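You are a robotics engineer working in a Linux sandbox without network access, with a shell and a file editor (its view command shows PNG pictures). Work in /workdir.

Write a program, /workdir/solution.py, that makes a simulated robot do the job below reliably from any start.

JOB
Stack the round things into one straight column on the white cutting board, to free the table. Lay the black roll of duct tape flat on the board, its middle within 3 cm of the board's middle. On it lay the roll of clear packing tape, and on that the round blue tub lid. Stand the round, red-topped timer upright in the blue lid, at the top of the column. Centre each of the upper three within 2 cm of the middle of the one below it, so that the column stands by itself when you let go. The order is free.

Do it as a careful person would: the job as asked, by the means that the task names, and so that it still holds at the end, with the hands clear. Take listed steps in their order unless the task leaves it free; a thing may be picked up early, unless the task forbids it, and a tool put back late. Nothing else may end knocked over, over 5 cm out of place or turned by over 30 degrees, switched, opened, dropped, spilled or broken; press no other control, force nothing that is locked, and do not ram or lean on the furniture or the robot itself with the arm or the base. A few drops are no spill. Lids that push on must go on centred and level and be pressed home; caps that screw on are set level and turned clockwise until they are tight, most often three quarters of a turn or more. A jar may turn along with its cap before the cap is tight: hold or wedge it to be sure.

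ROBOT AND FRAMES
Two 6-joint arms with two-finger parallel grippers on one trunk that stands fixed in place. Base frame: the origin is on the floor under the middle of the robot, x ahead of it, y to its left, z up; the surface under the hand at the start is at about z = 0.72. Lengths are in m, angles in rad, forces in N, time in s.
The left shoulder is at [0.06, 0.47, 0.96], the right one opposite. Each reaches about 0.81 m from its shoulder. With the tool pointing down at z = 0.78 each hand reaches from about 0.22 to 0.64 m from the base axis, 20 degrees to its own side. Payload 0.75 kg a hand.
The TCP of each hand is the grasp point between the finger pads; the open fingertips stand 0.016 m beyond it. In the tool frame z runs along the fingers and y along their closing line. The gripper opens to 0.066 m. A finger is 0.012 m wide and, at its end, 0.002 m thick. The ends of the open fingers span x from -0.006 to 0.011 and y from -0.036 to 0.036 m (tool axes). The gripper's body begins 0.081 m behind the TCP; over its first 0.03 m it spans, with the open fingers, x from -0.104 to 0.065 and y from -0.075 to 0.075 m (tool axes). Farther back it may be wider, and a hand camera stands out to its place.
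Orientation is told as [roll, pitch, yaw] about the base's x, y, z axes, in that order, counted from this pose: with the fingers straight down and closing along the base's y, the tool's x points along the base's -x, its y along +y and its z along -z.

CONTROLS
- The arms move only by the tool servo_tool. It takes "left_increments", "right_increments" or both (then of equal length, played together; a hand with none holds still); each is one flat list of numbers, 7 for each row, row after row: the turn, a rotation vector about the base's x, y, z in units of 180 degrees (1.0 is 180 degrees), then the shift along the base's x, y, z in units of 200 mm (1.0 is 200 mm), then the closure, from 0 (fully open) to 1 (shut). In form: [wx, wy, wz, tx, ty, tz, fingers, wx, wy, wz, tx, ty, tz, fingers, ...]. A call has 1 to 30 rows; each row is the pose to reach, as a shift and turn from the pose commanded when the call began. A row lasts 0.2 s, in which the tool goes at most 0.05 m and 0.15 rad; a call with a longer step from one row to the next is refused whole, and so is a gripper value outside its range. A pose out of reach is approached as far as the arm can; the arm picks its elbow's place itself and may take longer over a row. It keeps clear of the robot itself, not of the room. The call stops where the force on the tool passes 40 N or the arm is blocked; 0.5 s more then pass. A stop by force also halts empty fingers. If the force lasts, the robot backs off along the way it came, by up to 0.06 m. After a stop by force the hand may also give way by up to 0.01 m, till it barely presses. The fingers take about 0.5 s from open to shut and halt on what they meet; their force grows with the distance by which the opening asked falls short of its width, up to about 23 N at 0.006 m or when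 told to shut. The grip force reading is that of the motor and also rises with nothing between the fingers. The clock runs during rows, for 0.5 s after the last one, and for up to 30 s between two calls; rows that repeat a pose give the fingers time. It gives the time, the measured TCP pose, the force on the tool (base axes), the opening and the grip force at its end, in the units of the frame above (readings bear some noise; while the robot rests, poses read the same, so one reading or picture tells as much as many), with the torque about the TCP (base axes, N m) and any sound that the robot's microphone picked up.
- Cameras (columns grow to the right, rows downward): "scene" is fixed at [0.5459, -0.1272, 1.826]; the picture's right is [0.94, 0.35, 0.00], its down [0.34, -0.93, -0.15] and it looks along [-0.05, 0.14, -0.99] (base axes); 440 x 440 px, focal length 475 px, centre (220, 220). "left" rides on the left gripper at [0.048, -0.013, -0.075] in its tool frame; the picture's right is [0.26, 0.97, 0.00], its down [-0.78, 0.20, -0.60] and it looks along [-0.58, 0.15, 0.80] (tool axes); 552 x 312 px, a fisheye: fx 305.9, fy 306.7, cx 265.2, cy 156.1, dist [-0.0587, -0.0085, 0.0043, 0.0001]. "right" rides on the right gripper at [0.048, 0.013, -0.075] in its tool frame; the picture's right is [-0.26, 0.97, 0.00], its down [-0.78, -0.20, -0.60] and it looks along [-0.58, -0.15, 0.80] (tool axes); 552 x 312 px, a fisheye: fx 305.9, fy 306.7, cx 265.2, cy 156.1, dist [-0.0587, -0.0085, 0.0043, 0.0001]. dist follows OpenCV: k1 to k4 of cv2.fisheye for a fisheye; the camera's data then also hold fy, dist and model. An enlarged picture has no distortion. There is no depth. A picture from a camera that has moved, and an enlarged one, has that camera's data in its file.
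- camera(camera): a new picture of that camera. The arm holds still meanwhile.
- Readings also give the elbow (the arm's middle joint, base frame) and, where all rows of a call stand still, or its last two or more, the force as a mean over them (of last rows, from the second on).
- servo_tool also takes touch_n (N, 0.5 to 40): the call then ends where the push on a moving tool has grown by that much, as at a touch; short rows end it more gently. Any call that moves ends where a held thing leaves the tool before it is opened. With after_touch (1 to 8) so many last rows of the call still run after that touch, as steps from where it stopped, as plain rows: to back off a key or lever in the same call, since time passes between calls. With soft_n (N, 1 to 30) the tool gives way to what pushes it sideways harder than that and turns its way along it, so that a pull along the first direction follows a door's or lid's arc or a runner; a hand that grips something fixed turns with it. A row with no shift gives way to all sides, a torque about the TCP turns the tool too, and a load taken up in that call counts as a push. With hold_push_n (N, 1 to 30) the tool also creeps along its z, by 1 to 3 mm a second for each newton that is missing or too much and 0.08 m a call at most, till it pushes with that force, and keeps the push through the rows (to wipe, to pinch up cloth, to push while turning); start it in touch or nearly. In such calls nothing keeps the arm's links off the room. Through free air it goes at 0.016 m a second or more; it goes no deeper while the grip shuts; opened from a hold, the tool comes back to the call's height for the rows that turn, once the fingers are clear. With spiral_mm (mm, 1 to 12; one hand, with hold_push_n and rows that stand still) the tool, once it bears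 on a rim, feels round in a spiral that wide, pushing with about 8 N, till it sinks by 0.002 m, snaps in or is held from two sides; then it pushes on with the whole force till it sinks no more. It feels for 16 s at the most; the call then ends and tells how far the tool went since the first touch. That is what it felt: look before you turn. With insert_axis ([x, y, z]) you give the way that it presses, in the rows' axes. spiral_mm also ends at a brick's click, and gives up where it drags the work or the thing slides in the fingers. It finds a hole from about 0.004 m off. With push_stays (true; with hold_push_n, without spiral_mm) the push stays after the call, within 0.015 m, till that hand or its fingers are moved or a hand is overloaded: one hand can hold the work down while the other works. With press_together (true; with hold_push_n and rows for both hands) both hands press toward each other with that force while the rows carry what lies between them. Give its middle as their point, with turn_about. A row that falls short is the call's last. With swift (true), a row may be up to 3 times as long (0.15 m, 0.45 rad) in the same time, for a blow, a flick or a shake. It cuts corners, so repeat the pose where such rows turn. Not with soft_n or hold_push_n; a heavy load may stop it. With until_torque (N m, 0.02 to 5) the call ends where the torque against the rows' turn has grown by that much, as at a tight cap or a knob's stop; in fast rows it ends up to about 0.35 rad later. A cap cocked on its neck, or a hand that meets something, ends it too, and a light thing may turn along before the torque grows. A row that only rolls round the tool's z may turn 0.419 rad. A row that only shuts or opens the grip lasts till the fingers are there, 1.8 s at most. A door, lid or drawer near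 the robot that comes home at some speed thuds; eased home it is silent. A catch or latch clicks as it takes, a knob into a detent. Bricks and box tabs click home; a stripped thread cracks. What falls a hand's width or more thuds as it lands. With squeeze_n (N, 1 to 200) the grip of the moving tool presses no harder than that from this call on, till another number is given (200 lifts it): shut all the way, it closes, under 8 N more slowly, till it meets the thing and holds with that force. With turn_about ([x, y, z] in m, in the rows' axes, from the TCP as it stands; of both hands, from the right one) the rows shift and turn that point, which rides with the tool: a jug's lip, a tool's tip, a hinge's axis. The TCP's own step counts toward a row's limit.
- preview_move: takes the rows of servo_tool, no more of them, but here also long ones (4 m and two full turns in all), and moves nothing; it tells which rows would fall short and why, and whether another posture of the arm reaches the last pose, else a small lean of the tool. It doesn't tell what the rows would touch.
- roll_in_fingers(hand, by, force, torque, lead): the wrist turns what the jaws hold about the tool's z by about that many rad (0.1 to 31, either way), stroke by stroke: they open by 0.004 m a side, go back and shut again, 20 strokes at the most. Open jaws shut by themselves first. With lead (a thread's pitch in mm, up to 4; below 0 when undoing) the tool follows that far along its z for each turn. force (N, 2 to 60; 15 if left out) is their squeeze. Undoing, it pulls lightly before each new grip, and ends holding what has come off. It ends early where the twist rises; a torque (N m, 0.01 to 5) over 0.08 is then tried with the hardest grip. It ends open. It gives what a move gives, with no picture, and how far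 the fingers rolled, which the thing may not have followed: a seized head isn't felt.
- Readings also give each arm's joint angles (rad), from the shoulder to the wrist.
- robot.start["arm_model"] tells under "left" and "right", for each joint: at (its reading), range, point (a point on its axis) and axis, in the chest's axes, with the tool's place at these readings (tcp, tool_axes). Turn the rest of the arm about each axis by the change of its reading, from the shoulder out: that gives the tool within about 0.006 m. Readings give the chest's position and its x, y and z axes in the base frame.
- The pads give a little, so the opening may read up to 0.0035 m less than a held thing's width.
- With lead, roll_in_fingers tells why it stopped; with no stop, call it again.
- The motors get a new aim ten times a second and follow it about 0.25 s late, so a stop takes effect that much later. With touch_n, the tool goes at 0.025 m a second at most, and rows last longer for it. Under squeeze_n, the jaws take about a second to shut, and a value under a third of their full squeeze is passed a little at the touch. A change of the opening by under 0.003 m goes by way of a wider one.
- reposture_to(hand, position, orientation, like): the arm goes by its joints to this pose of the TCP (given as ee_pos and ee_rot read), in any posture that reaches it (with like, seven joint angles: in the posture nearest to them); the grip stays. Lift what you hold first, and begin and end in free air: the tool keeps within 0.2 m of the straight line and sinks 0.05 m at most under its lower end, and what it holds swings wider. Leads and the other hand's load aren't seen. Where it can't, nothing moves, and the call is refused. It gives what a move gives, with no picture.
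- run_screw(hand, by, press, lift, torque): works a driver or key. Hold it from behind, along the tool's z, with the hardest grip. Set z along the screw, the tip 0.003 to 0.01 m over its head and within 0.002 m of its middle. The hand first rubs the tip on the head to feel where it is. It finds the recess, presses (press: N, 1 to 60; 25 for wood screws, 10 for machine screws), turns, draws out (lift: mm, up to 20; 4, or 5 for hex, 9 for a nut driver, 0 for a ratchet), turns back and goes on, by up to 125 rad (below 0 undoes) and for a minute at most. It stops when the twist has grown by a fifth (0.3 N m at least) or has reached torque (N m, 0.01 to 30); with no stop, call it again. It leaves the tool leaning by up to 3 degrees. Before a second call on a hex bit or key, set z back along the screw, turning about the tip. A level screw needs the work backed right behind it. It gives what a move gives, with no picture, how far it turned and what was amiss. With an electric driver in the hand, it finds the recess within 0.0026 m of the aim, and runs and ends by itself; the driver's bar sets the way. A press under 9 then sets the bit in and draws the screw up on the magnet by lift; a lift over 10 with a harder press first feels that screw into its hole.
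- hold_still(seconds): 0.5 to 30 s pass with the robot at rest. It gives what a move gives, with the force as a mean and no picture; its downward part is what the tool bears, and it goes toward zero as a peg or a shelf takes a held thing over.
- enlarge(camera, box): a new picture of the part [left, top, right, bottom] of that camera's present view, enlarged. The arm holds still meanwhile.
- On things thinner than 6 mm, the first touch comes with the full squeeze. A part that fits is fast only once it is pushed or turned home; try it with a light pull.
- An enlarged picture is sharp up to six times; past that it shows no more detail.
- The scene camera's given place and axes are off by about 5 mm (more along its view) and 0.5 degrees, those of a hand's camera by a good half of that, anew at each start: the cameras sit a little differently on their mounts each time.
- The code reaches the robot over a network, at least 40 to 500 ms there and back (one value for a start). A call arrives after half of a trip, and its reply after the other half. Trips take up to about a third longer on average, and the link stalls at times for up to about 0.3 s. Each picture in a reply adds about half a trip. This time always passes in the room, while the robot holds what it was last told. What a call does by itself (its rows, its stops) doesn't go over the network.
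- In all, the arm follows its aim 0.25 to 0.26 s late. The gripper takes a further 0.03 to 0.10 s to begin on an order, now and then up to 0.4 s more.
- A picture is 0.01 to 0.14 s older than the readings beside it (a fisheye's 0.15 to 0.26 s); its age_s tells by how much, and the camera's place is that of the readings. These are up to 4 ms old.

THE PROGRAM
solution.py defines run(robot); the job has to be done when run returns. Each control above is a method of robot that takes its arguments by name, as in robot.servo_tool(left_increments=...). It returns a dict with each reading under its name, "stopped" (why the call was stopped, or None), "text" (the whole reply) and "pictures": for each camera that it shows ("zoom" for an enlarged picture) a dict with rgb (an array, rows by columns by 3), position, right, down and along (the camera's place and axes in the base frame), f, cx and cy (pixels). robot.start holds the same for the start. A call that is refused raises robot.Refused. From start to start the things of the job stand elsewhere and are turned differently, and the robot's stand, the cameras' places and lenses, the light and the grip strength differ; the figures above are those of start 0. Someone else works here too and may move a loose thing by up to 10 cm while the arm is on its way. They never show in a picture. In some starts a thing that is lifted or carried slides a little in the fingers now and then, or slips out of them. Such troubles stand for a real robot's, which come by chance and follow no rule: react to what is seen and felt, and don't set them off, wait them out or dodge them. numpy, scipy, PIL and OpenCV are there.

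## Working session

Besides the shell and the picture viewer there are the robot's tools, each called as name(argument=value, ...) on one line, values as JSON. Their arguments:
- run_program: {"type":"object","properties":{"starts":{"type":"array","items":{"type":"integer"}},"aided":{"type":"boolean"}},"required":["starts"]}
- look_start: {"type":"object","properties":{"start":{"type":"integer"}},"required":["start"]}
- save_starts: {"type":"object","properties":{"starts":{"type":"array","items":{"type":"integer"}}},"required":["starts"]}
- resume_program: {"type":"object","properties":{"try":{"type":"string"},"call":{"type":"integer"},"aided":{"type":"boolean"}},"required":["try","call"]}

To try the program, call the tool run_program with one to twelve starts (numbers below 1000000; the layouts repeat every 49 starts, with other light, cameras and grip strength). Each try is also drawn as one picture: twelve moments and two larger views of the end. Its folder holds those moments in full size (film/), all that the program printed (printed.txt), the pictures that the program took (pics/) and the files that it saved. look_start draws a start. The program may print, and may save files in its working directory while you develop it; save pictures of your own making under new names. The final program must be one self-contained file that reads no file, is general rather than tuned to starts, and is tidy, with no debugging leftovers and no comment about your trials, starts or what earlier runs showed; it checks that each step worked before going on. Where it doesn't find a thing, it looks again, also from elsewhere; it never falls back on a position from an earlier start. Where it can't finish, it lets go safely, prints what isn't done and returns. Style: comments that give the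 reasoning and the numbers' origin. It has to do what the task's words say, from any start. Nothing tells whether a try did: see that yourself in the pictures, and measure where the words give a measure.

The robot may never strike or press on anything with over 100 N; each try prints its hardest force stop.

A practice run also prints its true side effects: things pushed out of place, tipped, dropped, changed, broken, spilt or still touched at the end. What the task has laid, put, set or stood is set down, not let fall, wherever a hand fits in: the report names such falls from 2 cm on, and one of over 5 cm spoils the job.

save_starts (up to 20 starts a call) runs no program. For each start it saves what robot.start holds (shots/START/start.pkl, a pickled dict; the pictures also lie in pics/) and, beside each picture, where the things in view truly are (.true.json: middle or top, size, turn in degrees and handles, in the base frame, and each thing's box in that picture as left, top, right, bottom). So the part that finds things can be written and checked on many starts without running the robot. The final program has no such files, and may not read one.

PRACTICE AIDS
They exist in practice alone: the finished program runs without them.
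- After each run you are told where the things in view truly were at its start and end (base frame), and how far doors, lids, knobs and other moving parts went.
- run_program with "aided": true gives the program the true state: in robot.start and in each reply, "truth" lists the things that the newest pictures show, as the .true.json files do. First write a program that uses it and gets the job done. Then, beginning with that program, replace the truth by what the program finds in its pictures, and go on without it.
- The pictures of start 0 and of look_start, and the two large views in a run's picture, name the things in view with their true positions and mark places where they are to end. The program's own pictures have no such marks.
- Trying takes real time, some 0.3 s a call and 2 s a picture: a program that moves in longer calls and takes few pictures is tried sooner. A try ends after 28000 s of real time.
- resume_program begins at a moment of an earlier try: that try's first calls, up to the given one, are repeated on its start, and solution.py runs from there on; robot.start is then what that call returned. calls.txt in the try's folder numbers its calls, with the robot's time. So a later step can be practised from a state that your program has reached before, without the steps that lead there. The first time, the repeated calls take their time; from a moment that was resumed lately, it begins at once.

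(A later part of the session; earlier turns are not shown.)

run_program(starts=[29,30,31,32,33,34,35,36,37,38], aided=true)

```text
start 29: the program ran to its end; ended at 351 s after 231 calls; force stops 0; side effects: none; picture: runs/013_start29/film.png
truly, at the start (base frame, m): duct tape middle [0.751, 0.335, 0.744], turned -5.0 degrees; cutting board top [0.588, 0.057, 0.731], turned 91.0 degrees; packing tape roll middle [0.368, 0.36, 0.744], turned 69.0 degrees; tub lid middle [0.677, -0.269, 0.729], turned 40.0 degrees; kitchen timer middle [0.462, -0.26, 0.737], turned -68.0 degrees; timer dial middle [0.462, -0.26, 0.768], turned to 0.0 degrees (shut 0.0, open 355.0); cutting board middle [0.588, 0.057, 0.726], turned 91.0 degrees
truly, at the end (base frame, m): duct tape middle [0.582, 0.054, 0.755], turned -42.0 degrees; packing tape roll middle [0.584, 0.052, 0.803], turned -37.0 degrees; tub lid middle [0.582, 0.053, 0.836], turned 41.0 degrees; kitchen timer middle [0.583, 0.053, 0.849], turned -32.0 degrees; tape machine lever middle [0.468, -0.645, 0.833], turned to -0.0 degrees (shut 0.0, open 65.0); glue gun switch middle [0.462, -0.778, 0.83], slid to 0.0 (shut 0.0, open 0.007); glue stick in the gun middle [0.433, -0.827, 0.825], slid to 0.0 (shut 0.0, open 0.055); tape machine cover middle [0.413, -0.555, 0.799], turned to -0.0 degrees (shut 0.0, open 105.0); hot glue gun middle [0.478, -0.75, 0.774], turned 60.0 degrees; tape machine middle [0.458, -0.555, 0.76], turned -90.0 degrees; hot glue gun plug middle [0.46, -1.028, 0.86], turned -180.0 degrees; hot glue gun cord middle [0.457, -0.95, 0.744]; five-cornered cardboard offcut middle [0.555, -0.866, 0.722], turned -78.0 degrees
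truly, parts that move: timer dial turns from 0 (shut) to 355 (open) degrees: 0 at the start, 0 to 0 on the way, 0 at the end; tape machine lever turns from 0 (shut) to 65 (open) degrees: -0 at the start, -0 to -0 on the way, -0 at the end; glue gun switch slides from 0 (shut) to 7 (open) mm: 0 at the start, 0 to 0 on the way, 0 at the end; glue stick in the gun slides from 0 (shut) to 55 (open) mm: 0 at the start, 0 to 0 on the way, 0 at the end; tape machine cover turns from 0 (shut) to 105 (open) degrees: -0 at the start, -0 to -0 on the way, -0 at the end; glue gun trigger turns from 0 (shut) to 20 (open) degrees: -0 at the start, -0 to -0 on the way, -0 at the end; end of the front tape strip turns from 0 (shut) to 150 (open) degrees: -0.1 at the start, -0.1 to -0.1 on the way, -0.1 at the end; end of the middle tape strip turns from 0 (shut) to 150 (open) degrees: -24 at the start, -24 to -24 on the way, -24 at the end
Looking again after this: the left hand's camera does not show the packing tape where it was.
The column stands.

start 30: the program ran to its end; ended at 325 s after 191 calls; force stops 0; side effects: none; picture: runs/013_start30/film.png
truly, at the start (base frame, m): duct tape middle [0.725, 0.255, 0.744], turned -67.0 degrees; cutting board top [0.48, -0.112, 0.731], turned -92.0 degrees; packing tape roll middle [0.444, 0.254, 0.744], turned -85.0 degrees; tub lid middle [0.666, -0.351, 0.729], turned 87.0 degrees; kitchen timer middle [0.545, -0.345, 0.737], turned -101.0 degrees; cutting board middle [0.48, -0.112, 0.726], turned -92.0 degrees; timer dial middle [0.545, -0.345, 0.768], turned to 0.0 degrees (shut 0.0, open 355.0); pencil middle [0.43, -0.415, 0.724], turned 7.0 degrees; steel ruler middle [0.456, 0.107, 0.721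], turned -180.0 degrees; cardboard strip middle [0.575, -0.435, 0.722], turned 3.0 degrees; tape machine cover middle [0.363, -0.555, 0.799], turned to -0.0 degrees (shut 0.0, open 105.0); tape machine middle [0.408, -0.555, 0.76], turned -90.0 degrees
truly, at the end (base frame, m): duct tape middle [0.486, -0.125, 0.755], turned -91.0 degrees; packing tape roll middle [0.489, -0.123, 0.803], turned -154.0 degrees; tub lid middle [0.485, -0.128, 0.836], turned 132.0 degrees; kitchen timer middle [0.493, -0.125, 0.849], turned -77.0 degrees; tape machine lever middle [0.418, -0.645, 0.833], turned to -0.0 degrees (shut 0.0, open 65.0); glue gun switch middle [0.411, -0.778, 0.83], slid to 0.0 (shut 0.0, open 0.007); glue stick in the gun middle [0.383, -0.827, 0.825], slid to 0.0 (shut 0.0, open 0.055); tape machine cover middle [0.363, -0.555, 0.799], turned to -0.0 degrees (shut 0.0, open 105.0); hot glue gun middle [0.428, -0.75, 0.774], turned 60.0 degrees; glue gun trigger middle [0.422, -0.76, 0.763], turned to -0.0 degrees (shut 0.0, open 20.0); tape machine middle [0.408, -0.555, 0.76], turned -90.0 degrees; hot glue gun plug middle [0.41, -1.028, 0.86], turned 180.0 degrees; hot glue gun cord middle [0.407, -0.95, 0.744]; five-cornered cardboard offcut middle [0.505, -0.866, 0.722], turned -78.0 degrees; pencil middle [0.43, -0.415, 0.724], turned 7.0 degrees; cardboard patch middle [0.6, -0.712, 0.722], turned -5.0 degrees
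truly, parts that move: timer dial turns from 0 (shut) to 355 (open) degrees: 0 at the start, 0 to 0 on the way, 0 at the end; tape machine cover turns from 0 (shut) to 105 (open) degrees: -0 at the start, -0 to -0 on the way, -0 at the end; tape machine lever turns from 0 (shut) to 65 (open) degrees: -0 at the start, -0 to -0 on the way, -0 at the end; glue gun switch slides from 0 (shut) to 7 (open) mm: 0 at the start, 0 to 0 on the way, 0 at the end; glue stick in the gun slides from 0 (shut) to 55 (open) mm: 0 at the start, 0 to 0 on the way, 0 at the end; glue gun trigger turns from 0 (shut) to 20 (open) degrees: -0 at the start, -0 to -0 on the way, -0 at the end; loose tape end turns from -12 (shut) to 100 (open) degrees: 0 at the start, 0 to 1.6 on the way, 1.5 at the end; end of the front tape strip turns from 0 (shut) to 150 (open) degrees: -0.1 at the start, -0.1 to -0.1 on the way, -0.1 at the end
The column stands.

start 31: the program ran to its end; ended at 251 s after 159 calls; force stops 0; side effects: none; picture: runs/013_start31/film.png
truly, at the start (base frame, m): duct tape middle [0.615, 0.315, 0.744], turned -176.0 degrees; cutting board top [0.479, -0.004, 0.731], turned -88.0 degrees; packing tape roll middle [0.393, 0.326, 0.744], turned -136.0 degrees; tub lid middle [0.609, -0.338, 0.729], turned 1.0 degrees; kitchen timer middle [0.404, -0.334, 0.737], turned -124.0 degrees; loose tape end middle [0.463, 0.337, 0.744], turned to 0.0 degrees (shut -12.0, open 100.0); cutting board middle [0.479, -0.004, 0.726], turned -88.0 degrees; steel ruler middle [0.456, 0.203, 0.721], turned -180.0 degrees; timer dial middle [0.404, -0.334, 0.768], turned to 0.0 degrees (shut 0.0, open 355.0); tape strip middle [0.594, 0.422, 0.72], turned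 -110.0 degrees; end of the front tape strip middle [0.604, 0.45, 0.72], turned to -0.1 degrees (shut 0.0, open 150.0); pencil middle [0.43, -0.465, 0.724], turned 7.0 degrees
truly, at the end (base frame, m): duct tape middle [0.478, -0.004, 0.755], turned -165.0 degrees; cutting board top [0.479, -0.004, 0.731], turned -88.0 degrees; packing tape roll middle [0.48, -0.014, 0.803], turned 117.0 degrees; tub lid middle [0.478, -0.008, 0.836], turned 30.0 degrees; kitchen timer middle [0.481, -0.003, 0.849], turned -148.0 degrees; tape machine lever middle [0.418, -0.695, 0.833], turned to -0.0 degrees (shut 0.0, open 65.0); tape machine cover middle [0.363, -0.605, 0.799], turned to -0.0 degrees (shut 0.0, open 105.0); glue gun switch middle [0.411, -0.828, 0.83], slid to 0.0 (shut 0.0, open 0.007); glue stick in the gun middle [0.383, -0.877, 0.825], slid to 0.0 (shut 0.0, open 0.055); hot glue gun middle [0.428, -0.8, 0.774], turned 60.0 degrees; tape machine middle [0.408, -0.605, 0.76], turned -90.0 degrees; glue gun trigger middle [0.422, -0.81, 0.763], turned to -0.0 degrees (shut 0.0, open 20.0); pencil middle [0.43, -0.465, 0.724], turned 7.0 degrees; hot glue gun plug middle [0.41, -1.078, 0.86], turned 180.0 degrees; hot glue gun cord middle [0.407, -1.0, 0.744]; five-cornered cardboard offcut middle [0.505, -0.916, 0.722], turned -78.0 degrees
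truly, parts that move: loose tape end turns from -12 (shut) to 100 (open) degrees: 0 at the start, -0.2 to 0 on the way, -0 at the end; timer dial turns from 0 (shut) to 355 (open) degrees: 0 at the start, 0 to 0 on the way, 0 at the end; end of the front tape strip turns from 0 (shut) to 150 (open) degrees: -0.1 at the start, -0.1 to -0.1 on the way, -0.1 at the end; tape machine lever turns from 0 (shut) to 65 (open) degrees: -0 at the start, -0 to -0 on the way, -0 at the end; tape machine cover turns from 0 (shut) to 105 (open) degrees: -0 at the start, -0 to -0 on the way, -0 at the end; glue gun trigger turns from 0 (shut) to 20 (open) degrees: -0 at the start, -0 to -0 on the way, -0 at the end; bend of the front tape strip turns from 0 (shut) to 100 (open) degrees: -0.2 at the start, -0.2 to -0.2 on the way, -0.2 at the end; end of the middle tape strip turns from 0 (shut) to 150 (open) degrees: -24 at the start, -24 to -24 on the way, -24 at the end
The column stands.

start 32: the program ran to its end; ended at 339 s after 226 calls; force stops 0; side effects: none; picture: runs/013_start32/film.png
truly, at the start (base frame, m): duct tape middle [0.511, 0.208, 0.744], turned -122.0 degrees; cutting board top [0.479, -0.136, 0.731], turned -88.0 degrees; packing tape roll middle [0.348, 0.249, 0.744], turned -65.0 degrees; tub lid middle [0.651, -0.388, 0.729], turned -95.0 degrees; kitchen timer middle [0.434, -0.352, 0.737], turned -4.0 degrees; cutting board middle [0.479, -0.136, 0.726], turned -88.0 degrees; timer dial middle [0.434, -0.352, 0.768], turned to 0.0 degrees (shut 0.0, open 355.0); steel ruler middle [0.456, 0.071, 0.721], turned -179.0 degrees; loose tape end middle [0.361, 0.319, 0.744], turned to -0.0 degrees (shut -12.0, open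 100.0); pencil middle [0.43, -0.465, 0.724], turned 7.0 degrees
truly, at the end (base frame, m): duct tape middle [0.477, -0.139, 0.755], turned -174.0 degrees; packing tape roll middle [0.482, -0.138, 0.803], turned -132.0 degrees; tub lid middle [0.492, -0.129, 0.836], turned -87.0 degrees; kitchen timer middle [0.493, -0.131, 0.849], turned 15.0 degrees; tape machine lever middle [0.418, -0.695, 0.833], turned to -0.0 degrees (shut 0.0, open 65.0); tape machine cover middle [0.363, -0.605, 0.799], turned to -0.0 degrees (shut 0.0, open 105.0); glue gun switch middle [0.412, -0.828, 0.83], slid to 0.0 (shut 0.0, open 0.007); glue stick in the gun middle [0.383, -0.877, 0.825], slid to 0.0 (shut 0.0, open 0.055); hot glue gun middle [0.428, -0.8, 0.774], turned 60.0 degrees; tape machine middle [0.408, -0.605, 0.76], turned -90.0 degrees; glue gun trigger middle [0.422, -0.81, 0.763], turned to -0.0 degrees (shut 0.0, open 20.0); pencil middle [0.43, -0.465, 0.724], turned 7.0 degrees; hot glue gun plug middle [0.41, -1.078, 0.86], turned -180.0 degrees; hot glue gun cord middle [0.407, -1.0, 0.744]; five-cornered cardboard offcut middle [0.505, -0.916, 0.722], turned -78.0 degrees; marker pen middle [0.615, -0.681, 0.729], turned -55.0 degrees
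truly, parts that move: timer dial turns from 0 (shut) to 355 (open) degrees: 0 at the start, 0 to 0 on the way, 0 at the end; loose tape end turns from -12 (shut) to 100 (open) degrees: -0 at the start, -0.3 to -0 on the way, -0.2 at the end; tape machine lever turns from 0 (shut) to 65 (open) degrees: -0 at the start, -0 to -0 on the way, -0 at the end; tape machine cover turns from 0 (shut) to 105 (open) degrees: -0 at the start, -0 to -0 on the way, -0 at the end; glue stick in the gun slides from 0 (shut) to 55 (open) mm: 0 at the start, 0 to 0 on the way, 0 at the end; glue gun trigger turns from 0 (shut) to 20 (open) degrees: -0 at the start, -0 to -0 on the way, -0 at the end; end of the front tape strip turns from 0 (shut) to 150 (open) degrees: -0.1 at the start, -0.1 to -0.1 on the way, -0.1 at the end; end of the middle tape strip turns from 0 (shut) to 150 (open) degrees: -24 at the start, -24 to -24 on the way, -24 at the end
The column stands.

start 33: the program ran to its end; ended at 297 s after 182 calls; force stops 0; side effects: none; picture: runs/013_start33/film.png
truly, at the start (base frame, m): duct tape middle [0.537, 0.363, 0.744], turned -88.0 degrees; cutting board top [0.448, 0.002, 0.731], turned -88.0 degrees; packing tape roll middle [0.33, 0.299, 0.744], turned 86.0 degrees; tub lid middle [0.642, -0.294, 0.729], turned 28.0 degrees; kitchen timer middle [0.427, -0.334, 0.737], turned 111.0 degrees; loose tape end middle [0.285, 0.244, 0.744], turned to 0.0 degrees (shut -12.0, open 100.0); cutting board middle [0.448, 0.002, 0.726], turned -88.0 degrees; steel ruler middle [0.425, 0.208, 0.721], turned -179.0 degrees; timer dial middle [0.427, -0.334, 0.768], turned to 0.0 degrees (shut 0.0, open 355.0); pencil middle [0.43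, -0.415, 0.724], turned 7.0 degrees
truly, at the end (base frame, m): duct tape middle [0.442, 0.005, 0.755], turned -113.0 degrees; packing tape roll middle [0.449, -0.002, 0.803], turned 112.0 degrees; tub lid middle [0.456, 0.0, 0.836], turned 44.0 degrees; kitchen timer middle [0.451, -0.003, 0.849], turned 101.0 degrees; tape machine lever middle [0.418, -0.645, 0.833], turned to -0.0 degrees (shut 0.0, open 65.0); glue gun switch middle [0.412, -0.778, 0.83], slid to 0.0 (shut 0.0, open 0.007); glue stick in the gun middle [0.383, -0.827, 0.825], slid to 0.0 (shut 0.0, open 0.055); tape machine cover middle [0.363, -0.555, 0.799], turned to -0.0 degrees (shut 0.0, open 105.0); hot glue gun middle [0.428, -0.75, 0.774], turned 60.0 degrees; glue gun trigger middle [0.422, -0.76, 0.763], turned to -0.0 degrees (shut 0.0, open 20.0); tape machine middle [0.408, -0.555, 0.76], turned -90.0 degrees; hot glue gun plug middle [0.41, -1.028, 0.86], turned -180.0 degrees; hot glue gun cord middle [0.407, -0.95, 0.744]; five-cornered cardboard offcut middle [0.505, -0.866, 0.722], turned -78.0 degrees; pencil middle [0.43, -0.415, 0.724], turned 7.0 degrees; cardboard patch middle [0.6, -0.712, 0.722], turned -5.0 degrees
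truly, parts that move: loose tape end turns from -12 (shut) to 100 (open) degrees: 0 at the start, -12 to 0.7 on the way, -11.9 at the end; timer dial turns from 0 (shut) to 355 (open) degrees: 0 at the start, 0 to 0 on the way, 0 at the end; tape machine lever turns from 0 (shut) to 65 (open) degrees: -0 at the start, -0 to -0 on the way, -0 at the end; glue gun switch slides from 0 (shut) to 7 (open) mm: 0 at the start, 0 to 0 on the way, 0 at the end; glue stick in the gun slides from 0 (shut) to 55 (open) mm: 0 at the start, 0 to 0 on the way, 0 at the end; tape machine cover turns from 0 (shut) to 105 (open) degrees: -0 at the start, -0 to -0 on the way, -0 at the end; glue gun trigger turns from 0 (shut) to 20 (open) degrees: -0 at the start, -0 to -0 on the way, -0 at the end; end of the front tape strip turns from 0 (shut) to 150 (open) degrees: -0.1 at the start, -0.1 to -0.1 on the way, -0.1 at the end
Looking again after this: the left hand's camera does not show the duct tape where it was.
Looking again after this: stopped in row 11 (left hand): the held thing left the tool; the commanded pose is now the measured one.
The column stands.

start 34: the program ran to its end; ended at 400 s after 246 calls; force stops 0; side effects: none; picture: runs/013_start34/film.png
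truly, at the start (base frame, m): duct tape middle [0.627, 0.273, 0.744], turned -5.0 degrees; cutting board top [0.529, -0.135, 0.731], turned -88.0 degrees; packing tape roll middle [0.461, 0.311, 0.744], turned -60.0 degrees; tub lid middle [0.556, -0.375, 0.729], turned 2.0 degrees; kitchen timer middle [0.396, -0.372, 0.737], turned 0.0 degrees; cutting board middle [0.529, -0.135, 0.726], turned -88.0 degrees; timer dial middle [0.396, -0.372, 0.768], turned to 0.0 degrees (shut 0.0, open 355.0); steel ruler middle [0.506, 0.071, 0.721], turned -180.0 degrees
truly, at the end (base frame, m): duct tape middle [0.521, -0.135, 0.755], turned -68.0 degrees; packing tape roll middle [0.526, -0.13, 0.803], turned -139.0 degrees; tub lid middle [0.53, -0.127, 0.836], turned -15.0 degrees; kitchen timer middle [0.533, -0.124, 0.849], turned -20.0 degrees; tape machine lever middle [0.468, -0.695, 0.833], turned to -0.0 degrees (shut 0.0, open 65.0); tape machine cover middle [0.413, -0.605, 0.799], turned to -0.0 degrees (shut 0.0, open 105.0); glue gun switch middle [0.461, -0.828, 0.83], slid to 0.0 (shut 0.0, open 0.007); glue stick in the gun middle [0.433, -0.877, 0.825], slid to 0.0 (shut 0.0, open 0.055); hot glue gun middle [0.478, -0.8, 0.774], turned 60.0 degrees; tape machine middle [0.458, -0.605, 0.76], turned -90.0 degrees; glue gun trigger middle [0.472, -0.81, 0.763], turned to -0.0 degrees (shut 0.0, open 20.0); pencil middle [0.48, -0.465, 0.724], turned 7.0 degrees; hot glue gun plug middle [0.46, -1.078, 0.86], turned 180.0 degrees; hot glue gun cord middle [0.457, -1.0, 0.744]
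truly, parts that move: timer dial turns from 0 (shut) to 355 (open) degrees: 0 at the start, 0 to 0 on the way, 0 at the end; loose tape end turns from -12 (shut) to 100 (open) degrees: 0 at the start, -0.6 to 0 on the way, -0.5 at the end; tape machine lever turns from 0 (shut) to 65 (open) degrees: -0 at the start, -0 to -0 on the way, -0 at the end; tape machine cover turns from 0 (shut) to 105 (open) degrees: -0 at the start, -0 to -0 on the way, -0 at the end; glue gun switch slides from 0 (shut) to 7 (open) mm: 0 at the start, 0 to 0 on the way, 0 at the end; glue stick in the gun slides from 0 (shut) to 55 (open) mm: 0 at the start, 0 to 0 on the way, 0 at the end; glue gun trigger turns from 0 (shut) to 20 (open) degrees: -0 at the start, -0 to -0 on the way, -0 at the end; end of the front tape strip turns from 0 (shut) to 150 (open) degrees: -0.1 at the start, -0.1 to -0.1 on the way, -0.1 at the end
Looking again after this: the right hand's camera does not show the tub lid where it was.
The column stands.

start 35: the program ran to its end; ended at 361 s after 210 calls; force stops 0; side effects: none; picture: runs/013_start35/film.png
truly, at the start (base frame, m): duct tape middle [0.664, 0.255, 0.744], turned -165.0 degrees; cutting board top [0.543, -0.061, 0.731], turned -93.0 degrees; packing tape roll middle [0.419, 0.327, 0.744], turned -158.0 degrees; tub lid middle [0.674, -0.32, 0.729], turned -55.0 degrees; kitchen timer middle [0.49, -0.361, 0.737], turned 17.0 degrees; loose tape end middle [0.488, 0.311, 0.744], turned to 0.0 degrees (shut -12.0, open 100.0); steel ruler middle [0.506, 0.158, 0.721], turned -180.0 degrees; cutting board middle [0.543, -0.061, 0.726], turned -93.0 degrees; timer dial middle [0.49, -0.361, 0.768],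 turned to 0.0 degrees (shut 0.0, open 355.0)
truly, at the end (base frame, m): duct tape middle [0.544, -0.058, 0.755], turned 159.0 degrees; packing tape roll middle [0.544, -0.054, 0.803], turned 78.0 degrees; tub lid middle [0.553, -0.05, 0.836], turned -30.0 degrees; kitchen timer middle [0.545, -0.053, 0.849], turned 86.0 degrees; tape machine lever middle [0.418, -0.695, 0.833], turned to -0.0 degrees (shut 0.0, open 65.0); tape machine cover middle [0.363, -0.605, 0.799], turned to -0.0 degrees (shut 0.0, open 105.0); glue gun switch middle [0.412, -0.828, 0.83], slid to 0.0 (shut 0.0, open 0.007); glue stick in the gun middle [0.383, -0.877, 0.825], slid to 0.0 (shut 0.0, open 0.055); hot glue gun middle [0.428, -0.8, 0.774], turned 60.0 degrees; glue gun trigger middle [0.422, -0.81, 0.763], turned to -0.0 degrees (shut 0.0, open 20.0); tape machine middle [0.408, -0.605, 0.76], turned -90.0 degrees; pencil middle [0.43, -0.465, 0.724], turned 7.0 degrees; hot glue gun plug middle [0.41, -1.078, 0.86], turned -180.0 degrees; hot glue gun cord middle [0.407, -1.0, 0.744]; five-cornered cardboard offcut middle [0.505, -0.916, 0.722], turned -78.0 degrees; marker pen middle [0.615, -0.681, 0.729], turned -55.0 degrees
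truly, parts that move: loose tape end turns from -12 (shut) to 100 (open) degrees: 0 at the start, -0.3 to 0.9 on the way, 0.9 at the end; timer dial turns from 0 (shut) to 355 (open) degrees: 0 at the start, 0 to 0 on the way, 0 at the end; tape machine lever turns from 0 (shut) to 65 (open) degrees: -0 at the start, -0 to -0 on the way, -0 at the end; tape machine cover turns from 0 (shut) to 105 (open) degrees: -0 at the start, -0 to -0 on the way, -0 at the end; glue gun switch slides from 0 (shut) to 7 (open) mm: 0 at the start, 0 to 0 on the way, 0 at the end; glue stick in the gun slides from 0 (shut) to 55 (open) mm: 0 at the start, 0 to 0 on the way, 0 at the end; glue gun trigger turns from 0 (shut) to 20 (open) degrees: -0 at the start, -0 to -0 on the way, -0 at the end; end of the front tape strip turns from 0 (shut) to 150 (open) degrees: -0.1 at the start, -0.1 to -0.1 on the way, -0.1 at the end
Looking again after this: the left hand's camera does not show the duct tape where it was.
The column stands.

start 36: the program ran to its end; ended at 316 s after 224 calls; force stops 0; side effects: none; picture: runs/013_start36/film.png
truly, at the start (base frame, m): duct tape middle [0.66, 0.292, 0.744], turned -94.0 degrees; cutting board top [0.466, -0.118, 0.731], turned -85.0 degrees; packing tape roll middle [0.409, 0.25, 0.744], turned 96.0 degrees; tub lid middle [0.679, -0.38, 0.729], turned 23.0 degrees; kitchen timer middle [0.406, -0.378, 0.737], turned -103.0 degrees; cutting board middle [0.466, -0.118, 0.726], turned -85.0 degrees; steel ruler middle [0.456, 0.107, 0.721], turned -180.0 degrees; loose tape end middle [0.374, 0.188, 0.744], turned to 0.0 degrees (shut -12.0, open 100.0); timer dial middle [0.406, -0.378, 0.768],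 turned to 0.0 degrees (shut 0.0, open 355.0)
truly, at the end (base frame, m): duct tape middle [0.465, -0.123, 0.755], turned -170.0 degrees; packing tape roll middle [0.47, -0.12, 0.803], turned 42.0 degrees; tub lid middle [0.474, -0.109, 0.836], turned 48.0 degrees; kitchen timer middle [0.469, -0.118, 0.849], turned -78.0 degrees; tape machine lever middle [0.418, -0.695, 0.833], turned to -0.0 degrees (shut 0.0, open 65.0); tape machine cover middle [0.363, -0.605, 0.799], turned to -0.0 degrees (shut 0.0, open 105.0); glue gun switch middle [0.411, -0.828, 0.83], slid to 0.0 (shut 0.0, open 0.007); glue stick in the gun middle [0.383, -0.877, 0.825], slid to 0.0 (shut 0.0, open 0.055); hot glue gun middle [0.428, -0.8, 0.774], turned 60.0 degrees; tape machine middle [0.408, -0.605, 0.76], turned -90.0 degrees; glue gun trigger middle [0.422, -0.81, 0.763], turned to -0.0 degrees (shut 0.0, open 20.0); pencil middle [0.43, -0.465, 0.724], turned 7.0 degrees; hot glue gun plug middle [0.41, -1.078, 0.86], turned 180.0 degrees; hot glue gun cord middle [0.407, -1.0, 0.744]; five-cornered cardboard offcut middle [0.505, -0.916, 0.722], turned -78.0 degrees; cardboard patch middle [0.6, -0.762, 0.722], turned -5.0 degrees
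truly, parts that move: loose tape end turns from -12 (shut) to 100 (open) degrees: 0 at the start, -2 to 0 on the way, -2 at the end; timer dial turns from 0 (shut) to 355 (open) degrees: 0 at the start, 0 to 0 on the way, 0 at the end; tape machine lever turns from 0 (shut) to 65 (open) degrees: -0 at the start, -0 to -0 on the way, -0 at the end; tape machine cover turns from 0 (shut) to 105 (open) degrees: -0 at the start, -0 to -0 on the way, -0 at the end; glue gun switch slides from 0 (shut) to 7 (open) mm: 0 at the start, 0 to 0 on the way, 0 at the end; glue stick in the gun slides from 0 (shut) to 55 (open) mm: 0 at the start, 0 to 0 on the way, 0 at the end; glue gun trigger turns from 0 (shut) to 20 (open) degrees: -0 at the start, -0 to -0 on the way, -0 at the end; end of the front tape strip turns from 0 (shut) to 150 (open) degrees: -0.1 at the start, -0.1 to -0.1 on the way, -0.1 at the end
The column stands.

start 37: the program ran to its end; ended at 266 s after 158 calls; force stops 0; side effects: none; picture: runs/013_start37/film.png
truly, at the start (base frame, m): duct tape middle [0.679, 0.32, 0.744], turned -86.0 degrees; cutting board top [0.479, -0.021, 0.731], turned -88.0 degrees; packing tape roll middle [0.356, 0.266, 0.744], turned -180.0 degrees; tub lid middle [0.569, -0.346, 0.729], turned 126.0 degrees; kitchen timer middle [0.429, -0.301, 0.737], turned 137.0 degrees; cutting board middle [0.479, -0.021, 0.726], turned -88.0 degrees; timer dial middle [0.429, -0.301, 0.768], turned to 0.0 degrees (shut 0.0, open 355.0); steel ruler middle [0.456, 0.186, 0.721], turned -180.0 degrees; loose tape end middle [0.414, 0.225, 0.744], turned to 0.0 degrees (shut -12.0, open 100.0); pencil middle [0.43, -0.465, 0.724], turned 7.0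 degrees
truly, at the end (base frame, m): duct tape middle [0.474, -0.024, 0.755], turned -102.0 degrees; cutting board top [0.479, -0.021, 0.731], turned -88.0 degrees; packing tape roll middle [0.48, -0.03, 0.803], turned -116.0 degrees; tub lid middle [0.482, -0.031, 0.836], turned 145.0 degrees; kitchen timer middle [0.487, -0.024, 0.849], turned -177.0 degrees; tape machine lever middle [0.418, -0.695, 0.833], turned to -0.0 degrees (shut 0.0, open 65.0); tape machine cover middle [0.363, -0.605, 0.799], turned to -0.0 degrees (shut 0.0, open 105.0); glue gun switch middle [0.411, -0.828, 0.83], slid to 0.0 (shut 0.0, open 0.007); glue stick in the gun middle [0.383, -0.877, 0.825], slid to 0.0 (shut 0.0, open 0.055); hot glue gun middle [0.428, -0.8, 0.774], turned 60.0 degrees; tape machine middle [0.408, -0.605, 0.76], turned -90.0 degrees; glue gun trigger middle [0.422, -0.81, 0.763], turned to -0.0 degrees (shut 0.0, open 20.0); pencil middle [0.43, -0.465, 0.724], turned 7.0 degrees; hot glue gun plug middle [0.41, -1.078, 0.86], turned 180.0 degrees; hot glue gun cord middle [0.407, -1.0, 0.744]; five-cornered cardboard offcut middle [0.505, -0.916, 0.722], turned -78.0 degrees
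truly, parts that move: timer dial turns from 0 (shut) to 355 (open) degrees: 0 at the start, 0 to 0 on the way, 0 at the end; loose tape end turns from -12 (shut) to 100 (open) degrees: 0 at the start, -12 to 0 on the way, -12 at the end; tape machine lever turns from 0 (shut) to 65 (open) degrees: -0 at the start, -0 to -0 on the way, -0 at the end; tape machine cover turns from 0 (shut) to 105 (open) degrees: -0 at the start, -0 to -0 on the way, -0 at the end; glue gun trigger turns from 0 (shut) to 20 (open) degrees: -0 at the start, -0 to -0 on the way, -0 at the end; bend of the front tape strip turns from 0 (shut) to 100 (open) degrees: -0.2 at the start, -0.2 to -0.2 on the way, -0.2 at the end; end of the front tape strip turns from 0 (shut) to 150 (open) degrees: -0.1 at the start, -0.1 to -0.1 on the way, -0.1 at the end; end of the middle tape strip turns from 0 (shut) to 150 (open) degrees: -24 at the start, -24 to -24 on the way, -24 at the end
The column stands.

start 38: the program ran to its end; ended at 228 s after 147 calls; force stops 0; side effects: none; picture: runs/013_start38/film.png
truly, at the start (base frame, m): duct tape middle [0.56, 0.296, 0.744], turned -72.0 degrees; cutting board top [0.491, -0.041, 0.731], turned 86.0 degrees; packing tape roll middle [0.383, 0.353, 0.744], turned -162.0 degrees; tub lid middle [0.558, -0.378, 0.729], turned -177.0 degrees; kitchen timer middle [0.361, -0.324, 0.737], turned -157.0 degrees; cutting board middle [0.491, -0.041, 0.726], turned 86.0 degrees; loose tape end middle [0.451, 0.332, 0.744], turned to 0.0 degrees (shut -12.0, open 100.0); timer dial middle [0.361, -0.324, 0.768], turned to 0.0 degrees (shut 0.0, open 355.0); steel ruler middle [0.419, 0.158, 0.721], turned -179.0 degrees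; tape strip middle [0.594, 0.423, 0.72], turned -110.0 degrees; pencil middle [0.43, -0.465, 0.724], turned 7.0 degrees
truly, at the end (base frame, m): duct tape middle [0.486, -0.04, 0.755], turned -163.0 degrees; cutting board top [0.491, -0.041, 0.731], turned 86.0 degrees; packing tape roll middle [0.489, -0.044, 0.803], turned 88.0 degrees; tub lid middle [0.489, -0.038, 0.836], turned -136.0 degrees; kitchen timer middle [0.49, -0.041, 0.849], turned 166.0 degrees; tape machine lever middle [0.418, -0.695, 0.833], turned to -0.0 degrees (shut 0.0, open 65.0); tape machine cover middle [0.363, -0.605, 0.799], turned to -0.0 degrees (shut 0.0, open 105.0); glue gun switch middle [0.412, -0.828, 0.83], slid to 0.0 (shut 0.0, open 0.007); glue stick in the gun middle [0.383, -0.877, 0.825], slid to 0.0 (shut 0.0, open 0.055); hot glue gun middle [0.428, -0.8, 0.774], turned 60.0 degrees; tape machine middle [0.408, -0.605, 0.76], turned -90.0 degrees; glue gun trigger middle [0.422, -0.81, 0.763], turned to -0.0 degrees (shut 0.0, open 20.0); pencil middle [0.43, -0.465, 0.724], turned 7.0 degrees; hot glue gun plug middle [0.41, -1.078, 0.86], turned -180.0 degrees; hot glue gun cord middle [0.407, -1.0, 0.744]; five-cornered cardboard offcut middle [0.505, -0.916, 0.722], turned -78.0 degrees
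truly, parts that move: loose tape end turns from -12 (shut) to 100 (open) degrees: 0 at the start, -0.2 to 0 on the way, -0.1 at the end; timer dial turns from 0 (shut) to 355 (open) degrees: 0 at the start, 0 to 0 on the way, 0 at the end; tape machine lever turns from 0 (shut) to 65 (open) degrees: -0 at the start, -0 to -0 on the way, -0 at the end; tape machine cover turns from 0 (shut) to 105 (open) degrees: -0 at the start, -0 to -0 on the way, -0 at the end; glue gun switch slides from 0 (shut) to 7 (open) mm: 0 at the start, 0 to 0 on the way, 0 at the end; glue stick in the gun slides from 0 (shut) to 55 (open) mm: 0 at the start, 0 to 0 on the way, 0 at the end; glue gun trigger turns from 0 (shut) to 20 (open) degrees: -0 at the start, -0 to -0 on the way, -0 at the end; end of the front tape strip turns from 0 (shut) to 150 (open) degrees: -0.1 at the start, -0.1 to -0.1 on the way, -0.1 at the end
The column stands.
```

View /workdir/runs/013_start33/film.png

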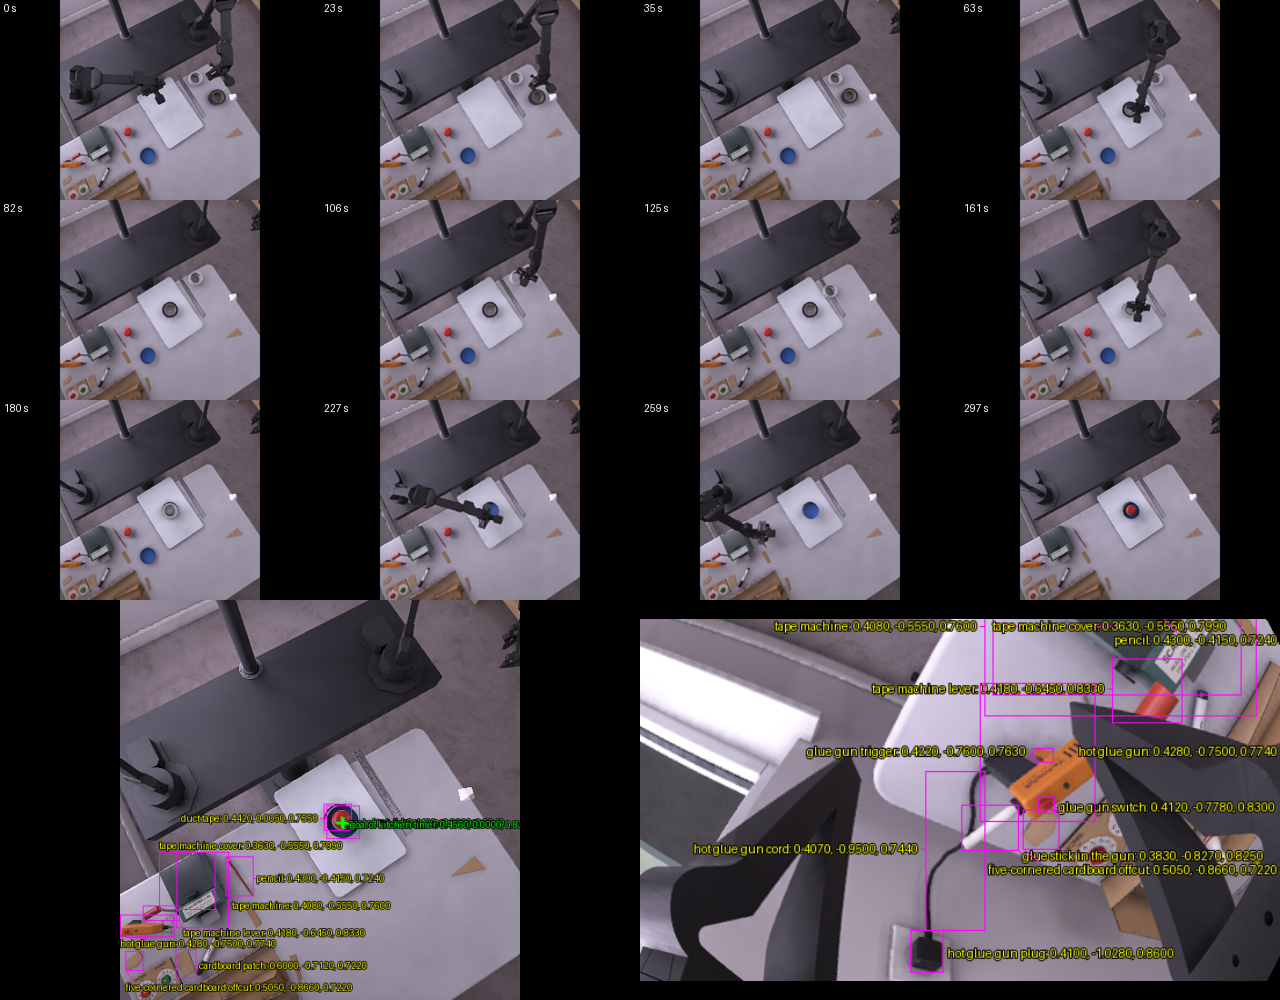

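```bash
cd /workdir && python dev/holds.py 013 | cut -c1-150 && python dev/bias.py 012 013; cat dev/inject.py dev/inj_a.py; ls runs/013_start33
```

```text
 29 duct l t0.67 g38 | 10k(42,4) 7(43,5) 7(43,4) | down 11 off2
 29 pack l t0.53 ! the left hand's camera does not show the packing tape where it was. off377
 29 pack l t0.53 g34 | 4(32,2) 1(36,3) 1(38,3) | down 4 off3
 29 tub r t0.38 g29 | 6(32,4) 12(36,3) 13(37,3) | down 8 off142
 29 tub l t0.53 g29 | 6(30,1) 4(29,1) 7(33,3) | down 5 off4
 29 time r t0.22 g35 | 2(34,1) 3(35,1) 3(35,0) | down 2 off182
 29 time l t0.60 g39 | 2(39,1) 11(44,5) 11(44,5) | down 12 off1
 30 duct l t0.82 g39 | 10k(43,14) 17(40,16) 16(39,16) | down 13 off15
 30 pack l t0.22 g35 | 2(35,1) 2(34,0) 6(35,4) | down -1 off164
 30 pack r t0.22 g38 | 2(41,3) 7(44,4) 5(44,3) | down 6 off3
 30 tub r t0.22 g26 | 8(32,8) 7(33,8) 13(35,8) | down 2 off6
 30 time r t0.22 g36 | 5(35,0) 5(36,1) 5(37,2) | down 4 off8
 31 duct l t0.38 g37 | 3(35,2) 4(38,1) 3(37,1) | down 1 off3
 31 pack l t0.38 g34 | 0(34,2) 0(35,0) 0(34,2) | down -2 off9
 31 tub r t0.30 g25 | 7(26,2) 7(25,2) 7(27,2) | down -1 off5
 31 time r t0.38 g32 | 2(31,0) 0(30,2) 1(31,2) | down -2 off7
 32 duct l t0.22 g35 | 1(36,2) 1(38,2) 1(40,2) | down 4 off182
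 32 duct r t0.22 g35 | 0(35,1) 0(36,1) 0(36,1) | down -1 off2
 32 pack l t0.22 g36 | 2(35,1) 4(37,1) 4(38,2) | down 4 off182
 32 pack r t0.22 g36 | 2(39,3) 5(39,4) 5k(39,4) | down 0 off6
 32 tub r t0.22 g25 | 5(25,1) 7(25,1) 8(24,2) | down -1 off11
 32 time r t0.22 g33 | 4(33,0) 1(32,2) 4(34,1) | down 1 off2
 33 duct l t0.22 ! the left hand's camera does not show the duct tape where it was. off325
 33 duct l t0.22 g35 | 0(35,1) 0k(36,0) 0k(36,0) | down 1 off6
 33 pack l t0.22 g37 | 1(37,1) ! STOP stopped in row 11 (left hand): the held thing left the tool; the ! stopped in row 11 (left hand): the held thing
 33 pack l t0.30 g34 | 10k(37,5) 6(38,5) 10(40,6) | down 5 off10
 33 tub r t0.30 g26 | 4(26,1) 7(26,3) 10(29,6) | down 2 off7
 33 time r t0.30 g33 | 0(34,1) 0(34,1) 1(34,1) | down 1 off6
 34 duct l t0.30 g38 | 1(40,2) 6(41,2) 3(42,2) | down 4 off184
 34 duct r t0.22 g36 | 0(39,3) 0k(39,3) 0(39,3) | down 4 off5
 34 pack l t0.30 g39 | 8(40,2) 6(42,1) 6(43,1) | down 9 off169
 34 pack r t0.22 g35 | 5(38,3) 0(37,3) 10(38,4) | down 3 off7
 34 tub r t0.22 ! the right hand's camera does not show the tub lid where it was. off266
 34 tub r t0.38 g28 | 0(30,3) 5(31,6) 5(32,6) | down 1 off5
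 34 time r t0.22 g33 | 2(32,1) 0(32,3) 0k(33,3) | down 0 off4
 35 duct l t0.38 ! the left hand's camera does not show the duct tape where it was. off428
 35 duct l t0.82 g38 | 10k(39,2) 2(39,4) 2(38,4) | down 2 off5
 35 pack l t0.22 g31 | 0(30,1) 0k(30,2) 0k(31,2) | down -2 off167
 35 pack r t0.45 g38 | 2(38,1) 0(36,1) 3(35,3) | down 2 off5
 35 tub r t0.38 g24 | 5(25,2) 6(26,2) 7(27,3) | down -1 off8
 35 time r t0.45 g35 | 10k(33,1) 4(31,2) 2(33,3) | down 0 off9
 36 duct l t0.38 g35 | 2(35,2) 1(34,2) 1(34,2) | down 1 off172
 36 duct r t0.22 g33 | 2(34,1) 0(34,1) 1(34,1) | down -2 off4
 36 pack l t0.22 g34 | 2(34,1) 4(34,1) 3(35,1) | down 0 off188
 36 pack r t0.22 g33 | 6(33,1) 0(32,0) 0k(33,0) | down -3 off6
 36 tub r t0.30 g24 | 6(24,1) 6(23,1) 7(25,2) | down -2 off11
 36 time r t0.15 g32 | 3(32,1) 2(32,0) 2(33,0) | down -1 off9
 37 duct l t0.38 g34 | 2(34,2) 1(34,2) 1(34,2) | down 0 off5
 37 pack l t0.45 g36 | 1(35,0) 0(33,1) 1(33,2) | down -2 off8
 37 tub r t0.30 g26 | 7(31,6) 6(30,7) 8(34,6) | down 0 off2
 37 time r t0.30 g35 | 2(35,1) 2(34,2) 4(36,2) | down 3 off8
 38 duct l t0.60 g33 | 6(36,7) 7(37,7) 8(38,6) | down 8 off5
 38 pack l t0.53 g36 | 0(34,1) 0k(32,2) 0k(33,4) | down 0 off5
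 38 tub r t0.22 g30 | 5(31,2) 5(31,1) 8(33,2) | down 5 off5
 38 time r t0.30 g35 | 3(36,1) 2(36,3) 0(37,3) | down 4 off3
duc 0 18 ahead -1.9±4.0 left*side 2.1±3.6 held-ahead 3.3±3.4 gripped-ahead 3.6 down-ahead 1.3 base xy -0.9 0.3 max 14 downz 1.4±1.7
duc 0.42 12 ahead -0.1±6.8 left*side 1.6±4.2 held-ahead 8.5±3.5 gripped-ahead 3.8 down-ahead 0.4 base xy -2.4 -1.2 max 15 downz 4.6±4.5
pac 0 25 ahead 6.0±4.2 left*side -0.1±3.0 held-ahead 4.1±3.1 gripped-ahead 3.4 down-ahead 1.8 base xy 3.1 -2.9 max 15 downz 1.1±3.3
pac 0.42 7 ahead 5.6±4.7 left*side -0.4±2.4 held-ahead 7.1±2.3 gripped-ahead 4.6 down-ahead 1.4 base xy 3.2 -1.3 max 16 downz 1.5±2.2
tub 0 21 ahead 2.0±5.3 left*side 1.2±3.0 held-ahead 1.4±4.0 gripped-ahead 1.1 down-ahead 1.6 base xy 1.4 1.1 max 12 downz 1.1±2.3
tub 0.42 2 ahead 2.6±5.9 left*side 1.8±0.4 held-ahead 0.2±2.1 gripped-ahead 2.1 down-ahead 1.8 base xy 2.4 3.4 max 9 downz 5.0±0.0
tim 0 21 ahead 2.3±4.9 left*side -0.2±1.9 held-ahead -0.1±2.3 gripped-ahead 0.2 down-ahead 1.9 base xy 1.8 1.4 max 12 downz 2.4±7.5
tim 0.42 2 ahead -1.8±4.1 left*side 1.8±2.0 held-ahead -1.1±1.1 gripped-ahead -5.2 down-ahead 0.7 base xy -2.6 -1.2 max 7 downz 6.0±5.8

# ---- dev: one injected drop ----
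_rng = np.random.default_rng()
_F = dict(thing=COLUMN[_rng.choice(_THINGS)], leg=_rng.choice(_LEGS), at=_rng.uniform(*_AT), on=False, done=False, n=0)
def _carry_on(h, t, pose, plan, o, c):
    _F['on'] = t is _F['thing'] and not _F['done'] and abs(plan.goal[2] - level_of(t)) < 1e-4 and apart(plan.goal, _T['cutting board']['centre']) < 0.06; _F['n'] = 0
_wrap(Hand, 'carry', lambda *a: _F.update(on=False), _carry_on)
_send = Arm.send
def _faulty(self, rows, **k):
    if _F['on'] and np.linalg.norm(rows[-1][3:]) > 0.02:
        _F['n'] += 1
        if _F['n'] > _F['leg']:
            _F.update(on=False, done=True)
            cut = max(int(_F['at'] * len(rows)), 1); rows = list(rows[:cut + 1])
            closure = [1.0] * (len(rows) - 2) + [max(1 - (self.width + 0.006) / FULL_OPEN, 0)] * 2
            rows += [rows[-1]] * 5; closure += [closure[-1]] * 2 + [1.0] * 3
            flat_ = [float(x) for row, c in zip(rows, closure) for x in (*(row[:3] / np.pi), *(row[3:] / 0.2), c)]
            self.readings.update(self.robot.servo_tool(**{self.name + "_increments": flat_}))
            print(f"INJECT {_F['thing'].name} leg {_F['leg']} at {_F['at']:.2f} z {self.point[2]:.3f} w {self.width:.4f}")
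            raise Trouble('the held thing left the tool')
    _send(self, rows, **k)
Arm.send = _faulty
_THINGS=[1,2,3]; _LEGS=[2]; _AT=(0.1,0.8)
MOST_MOVES=8
calls.txt
film
film.png
log.txt
pics
pics.pkl
printed.txt
solution.py
```

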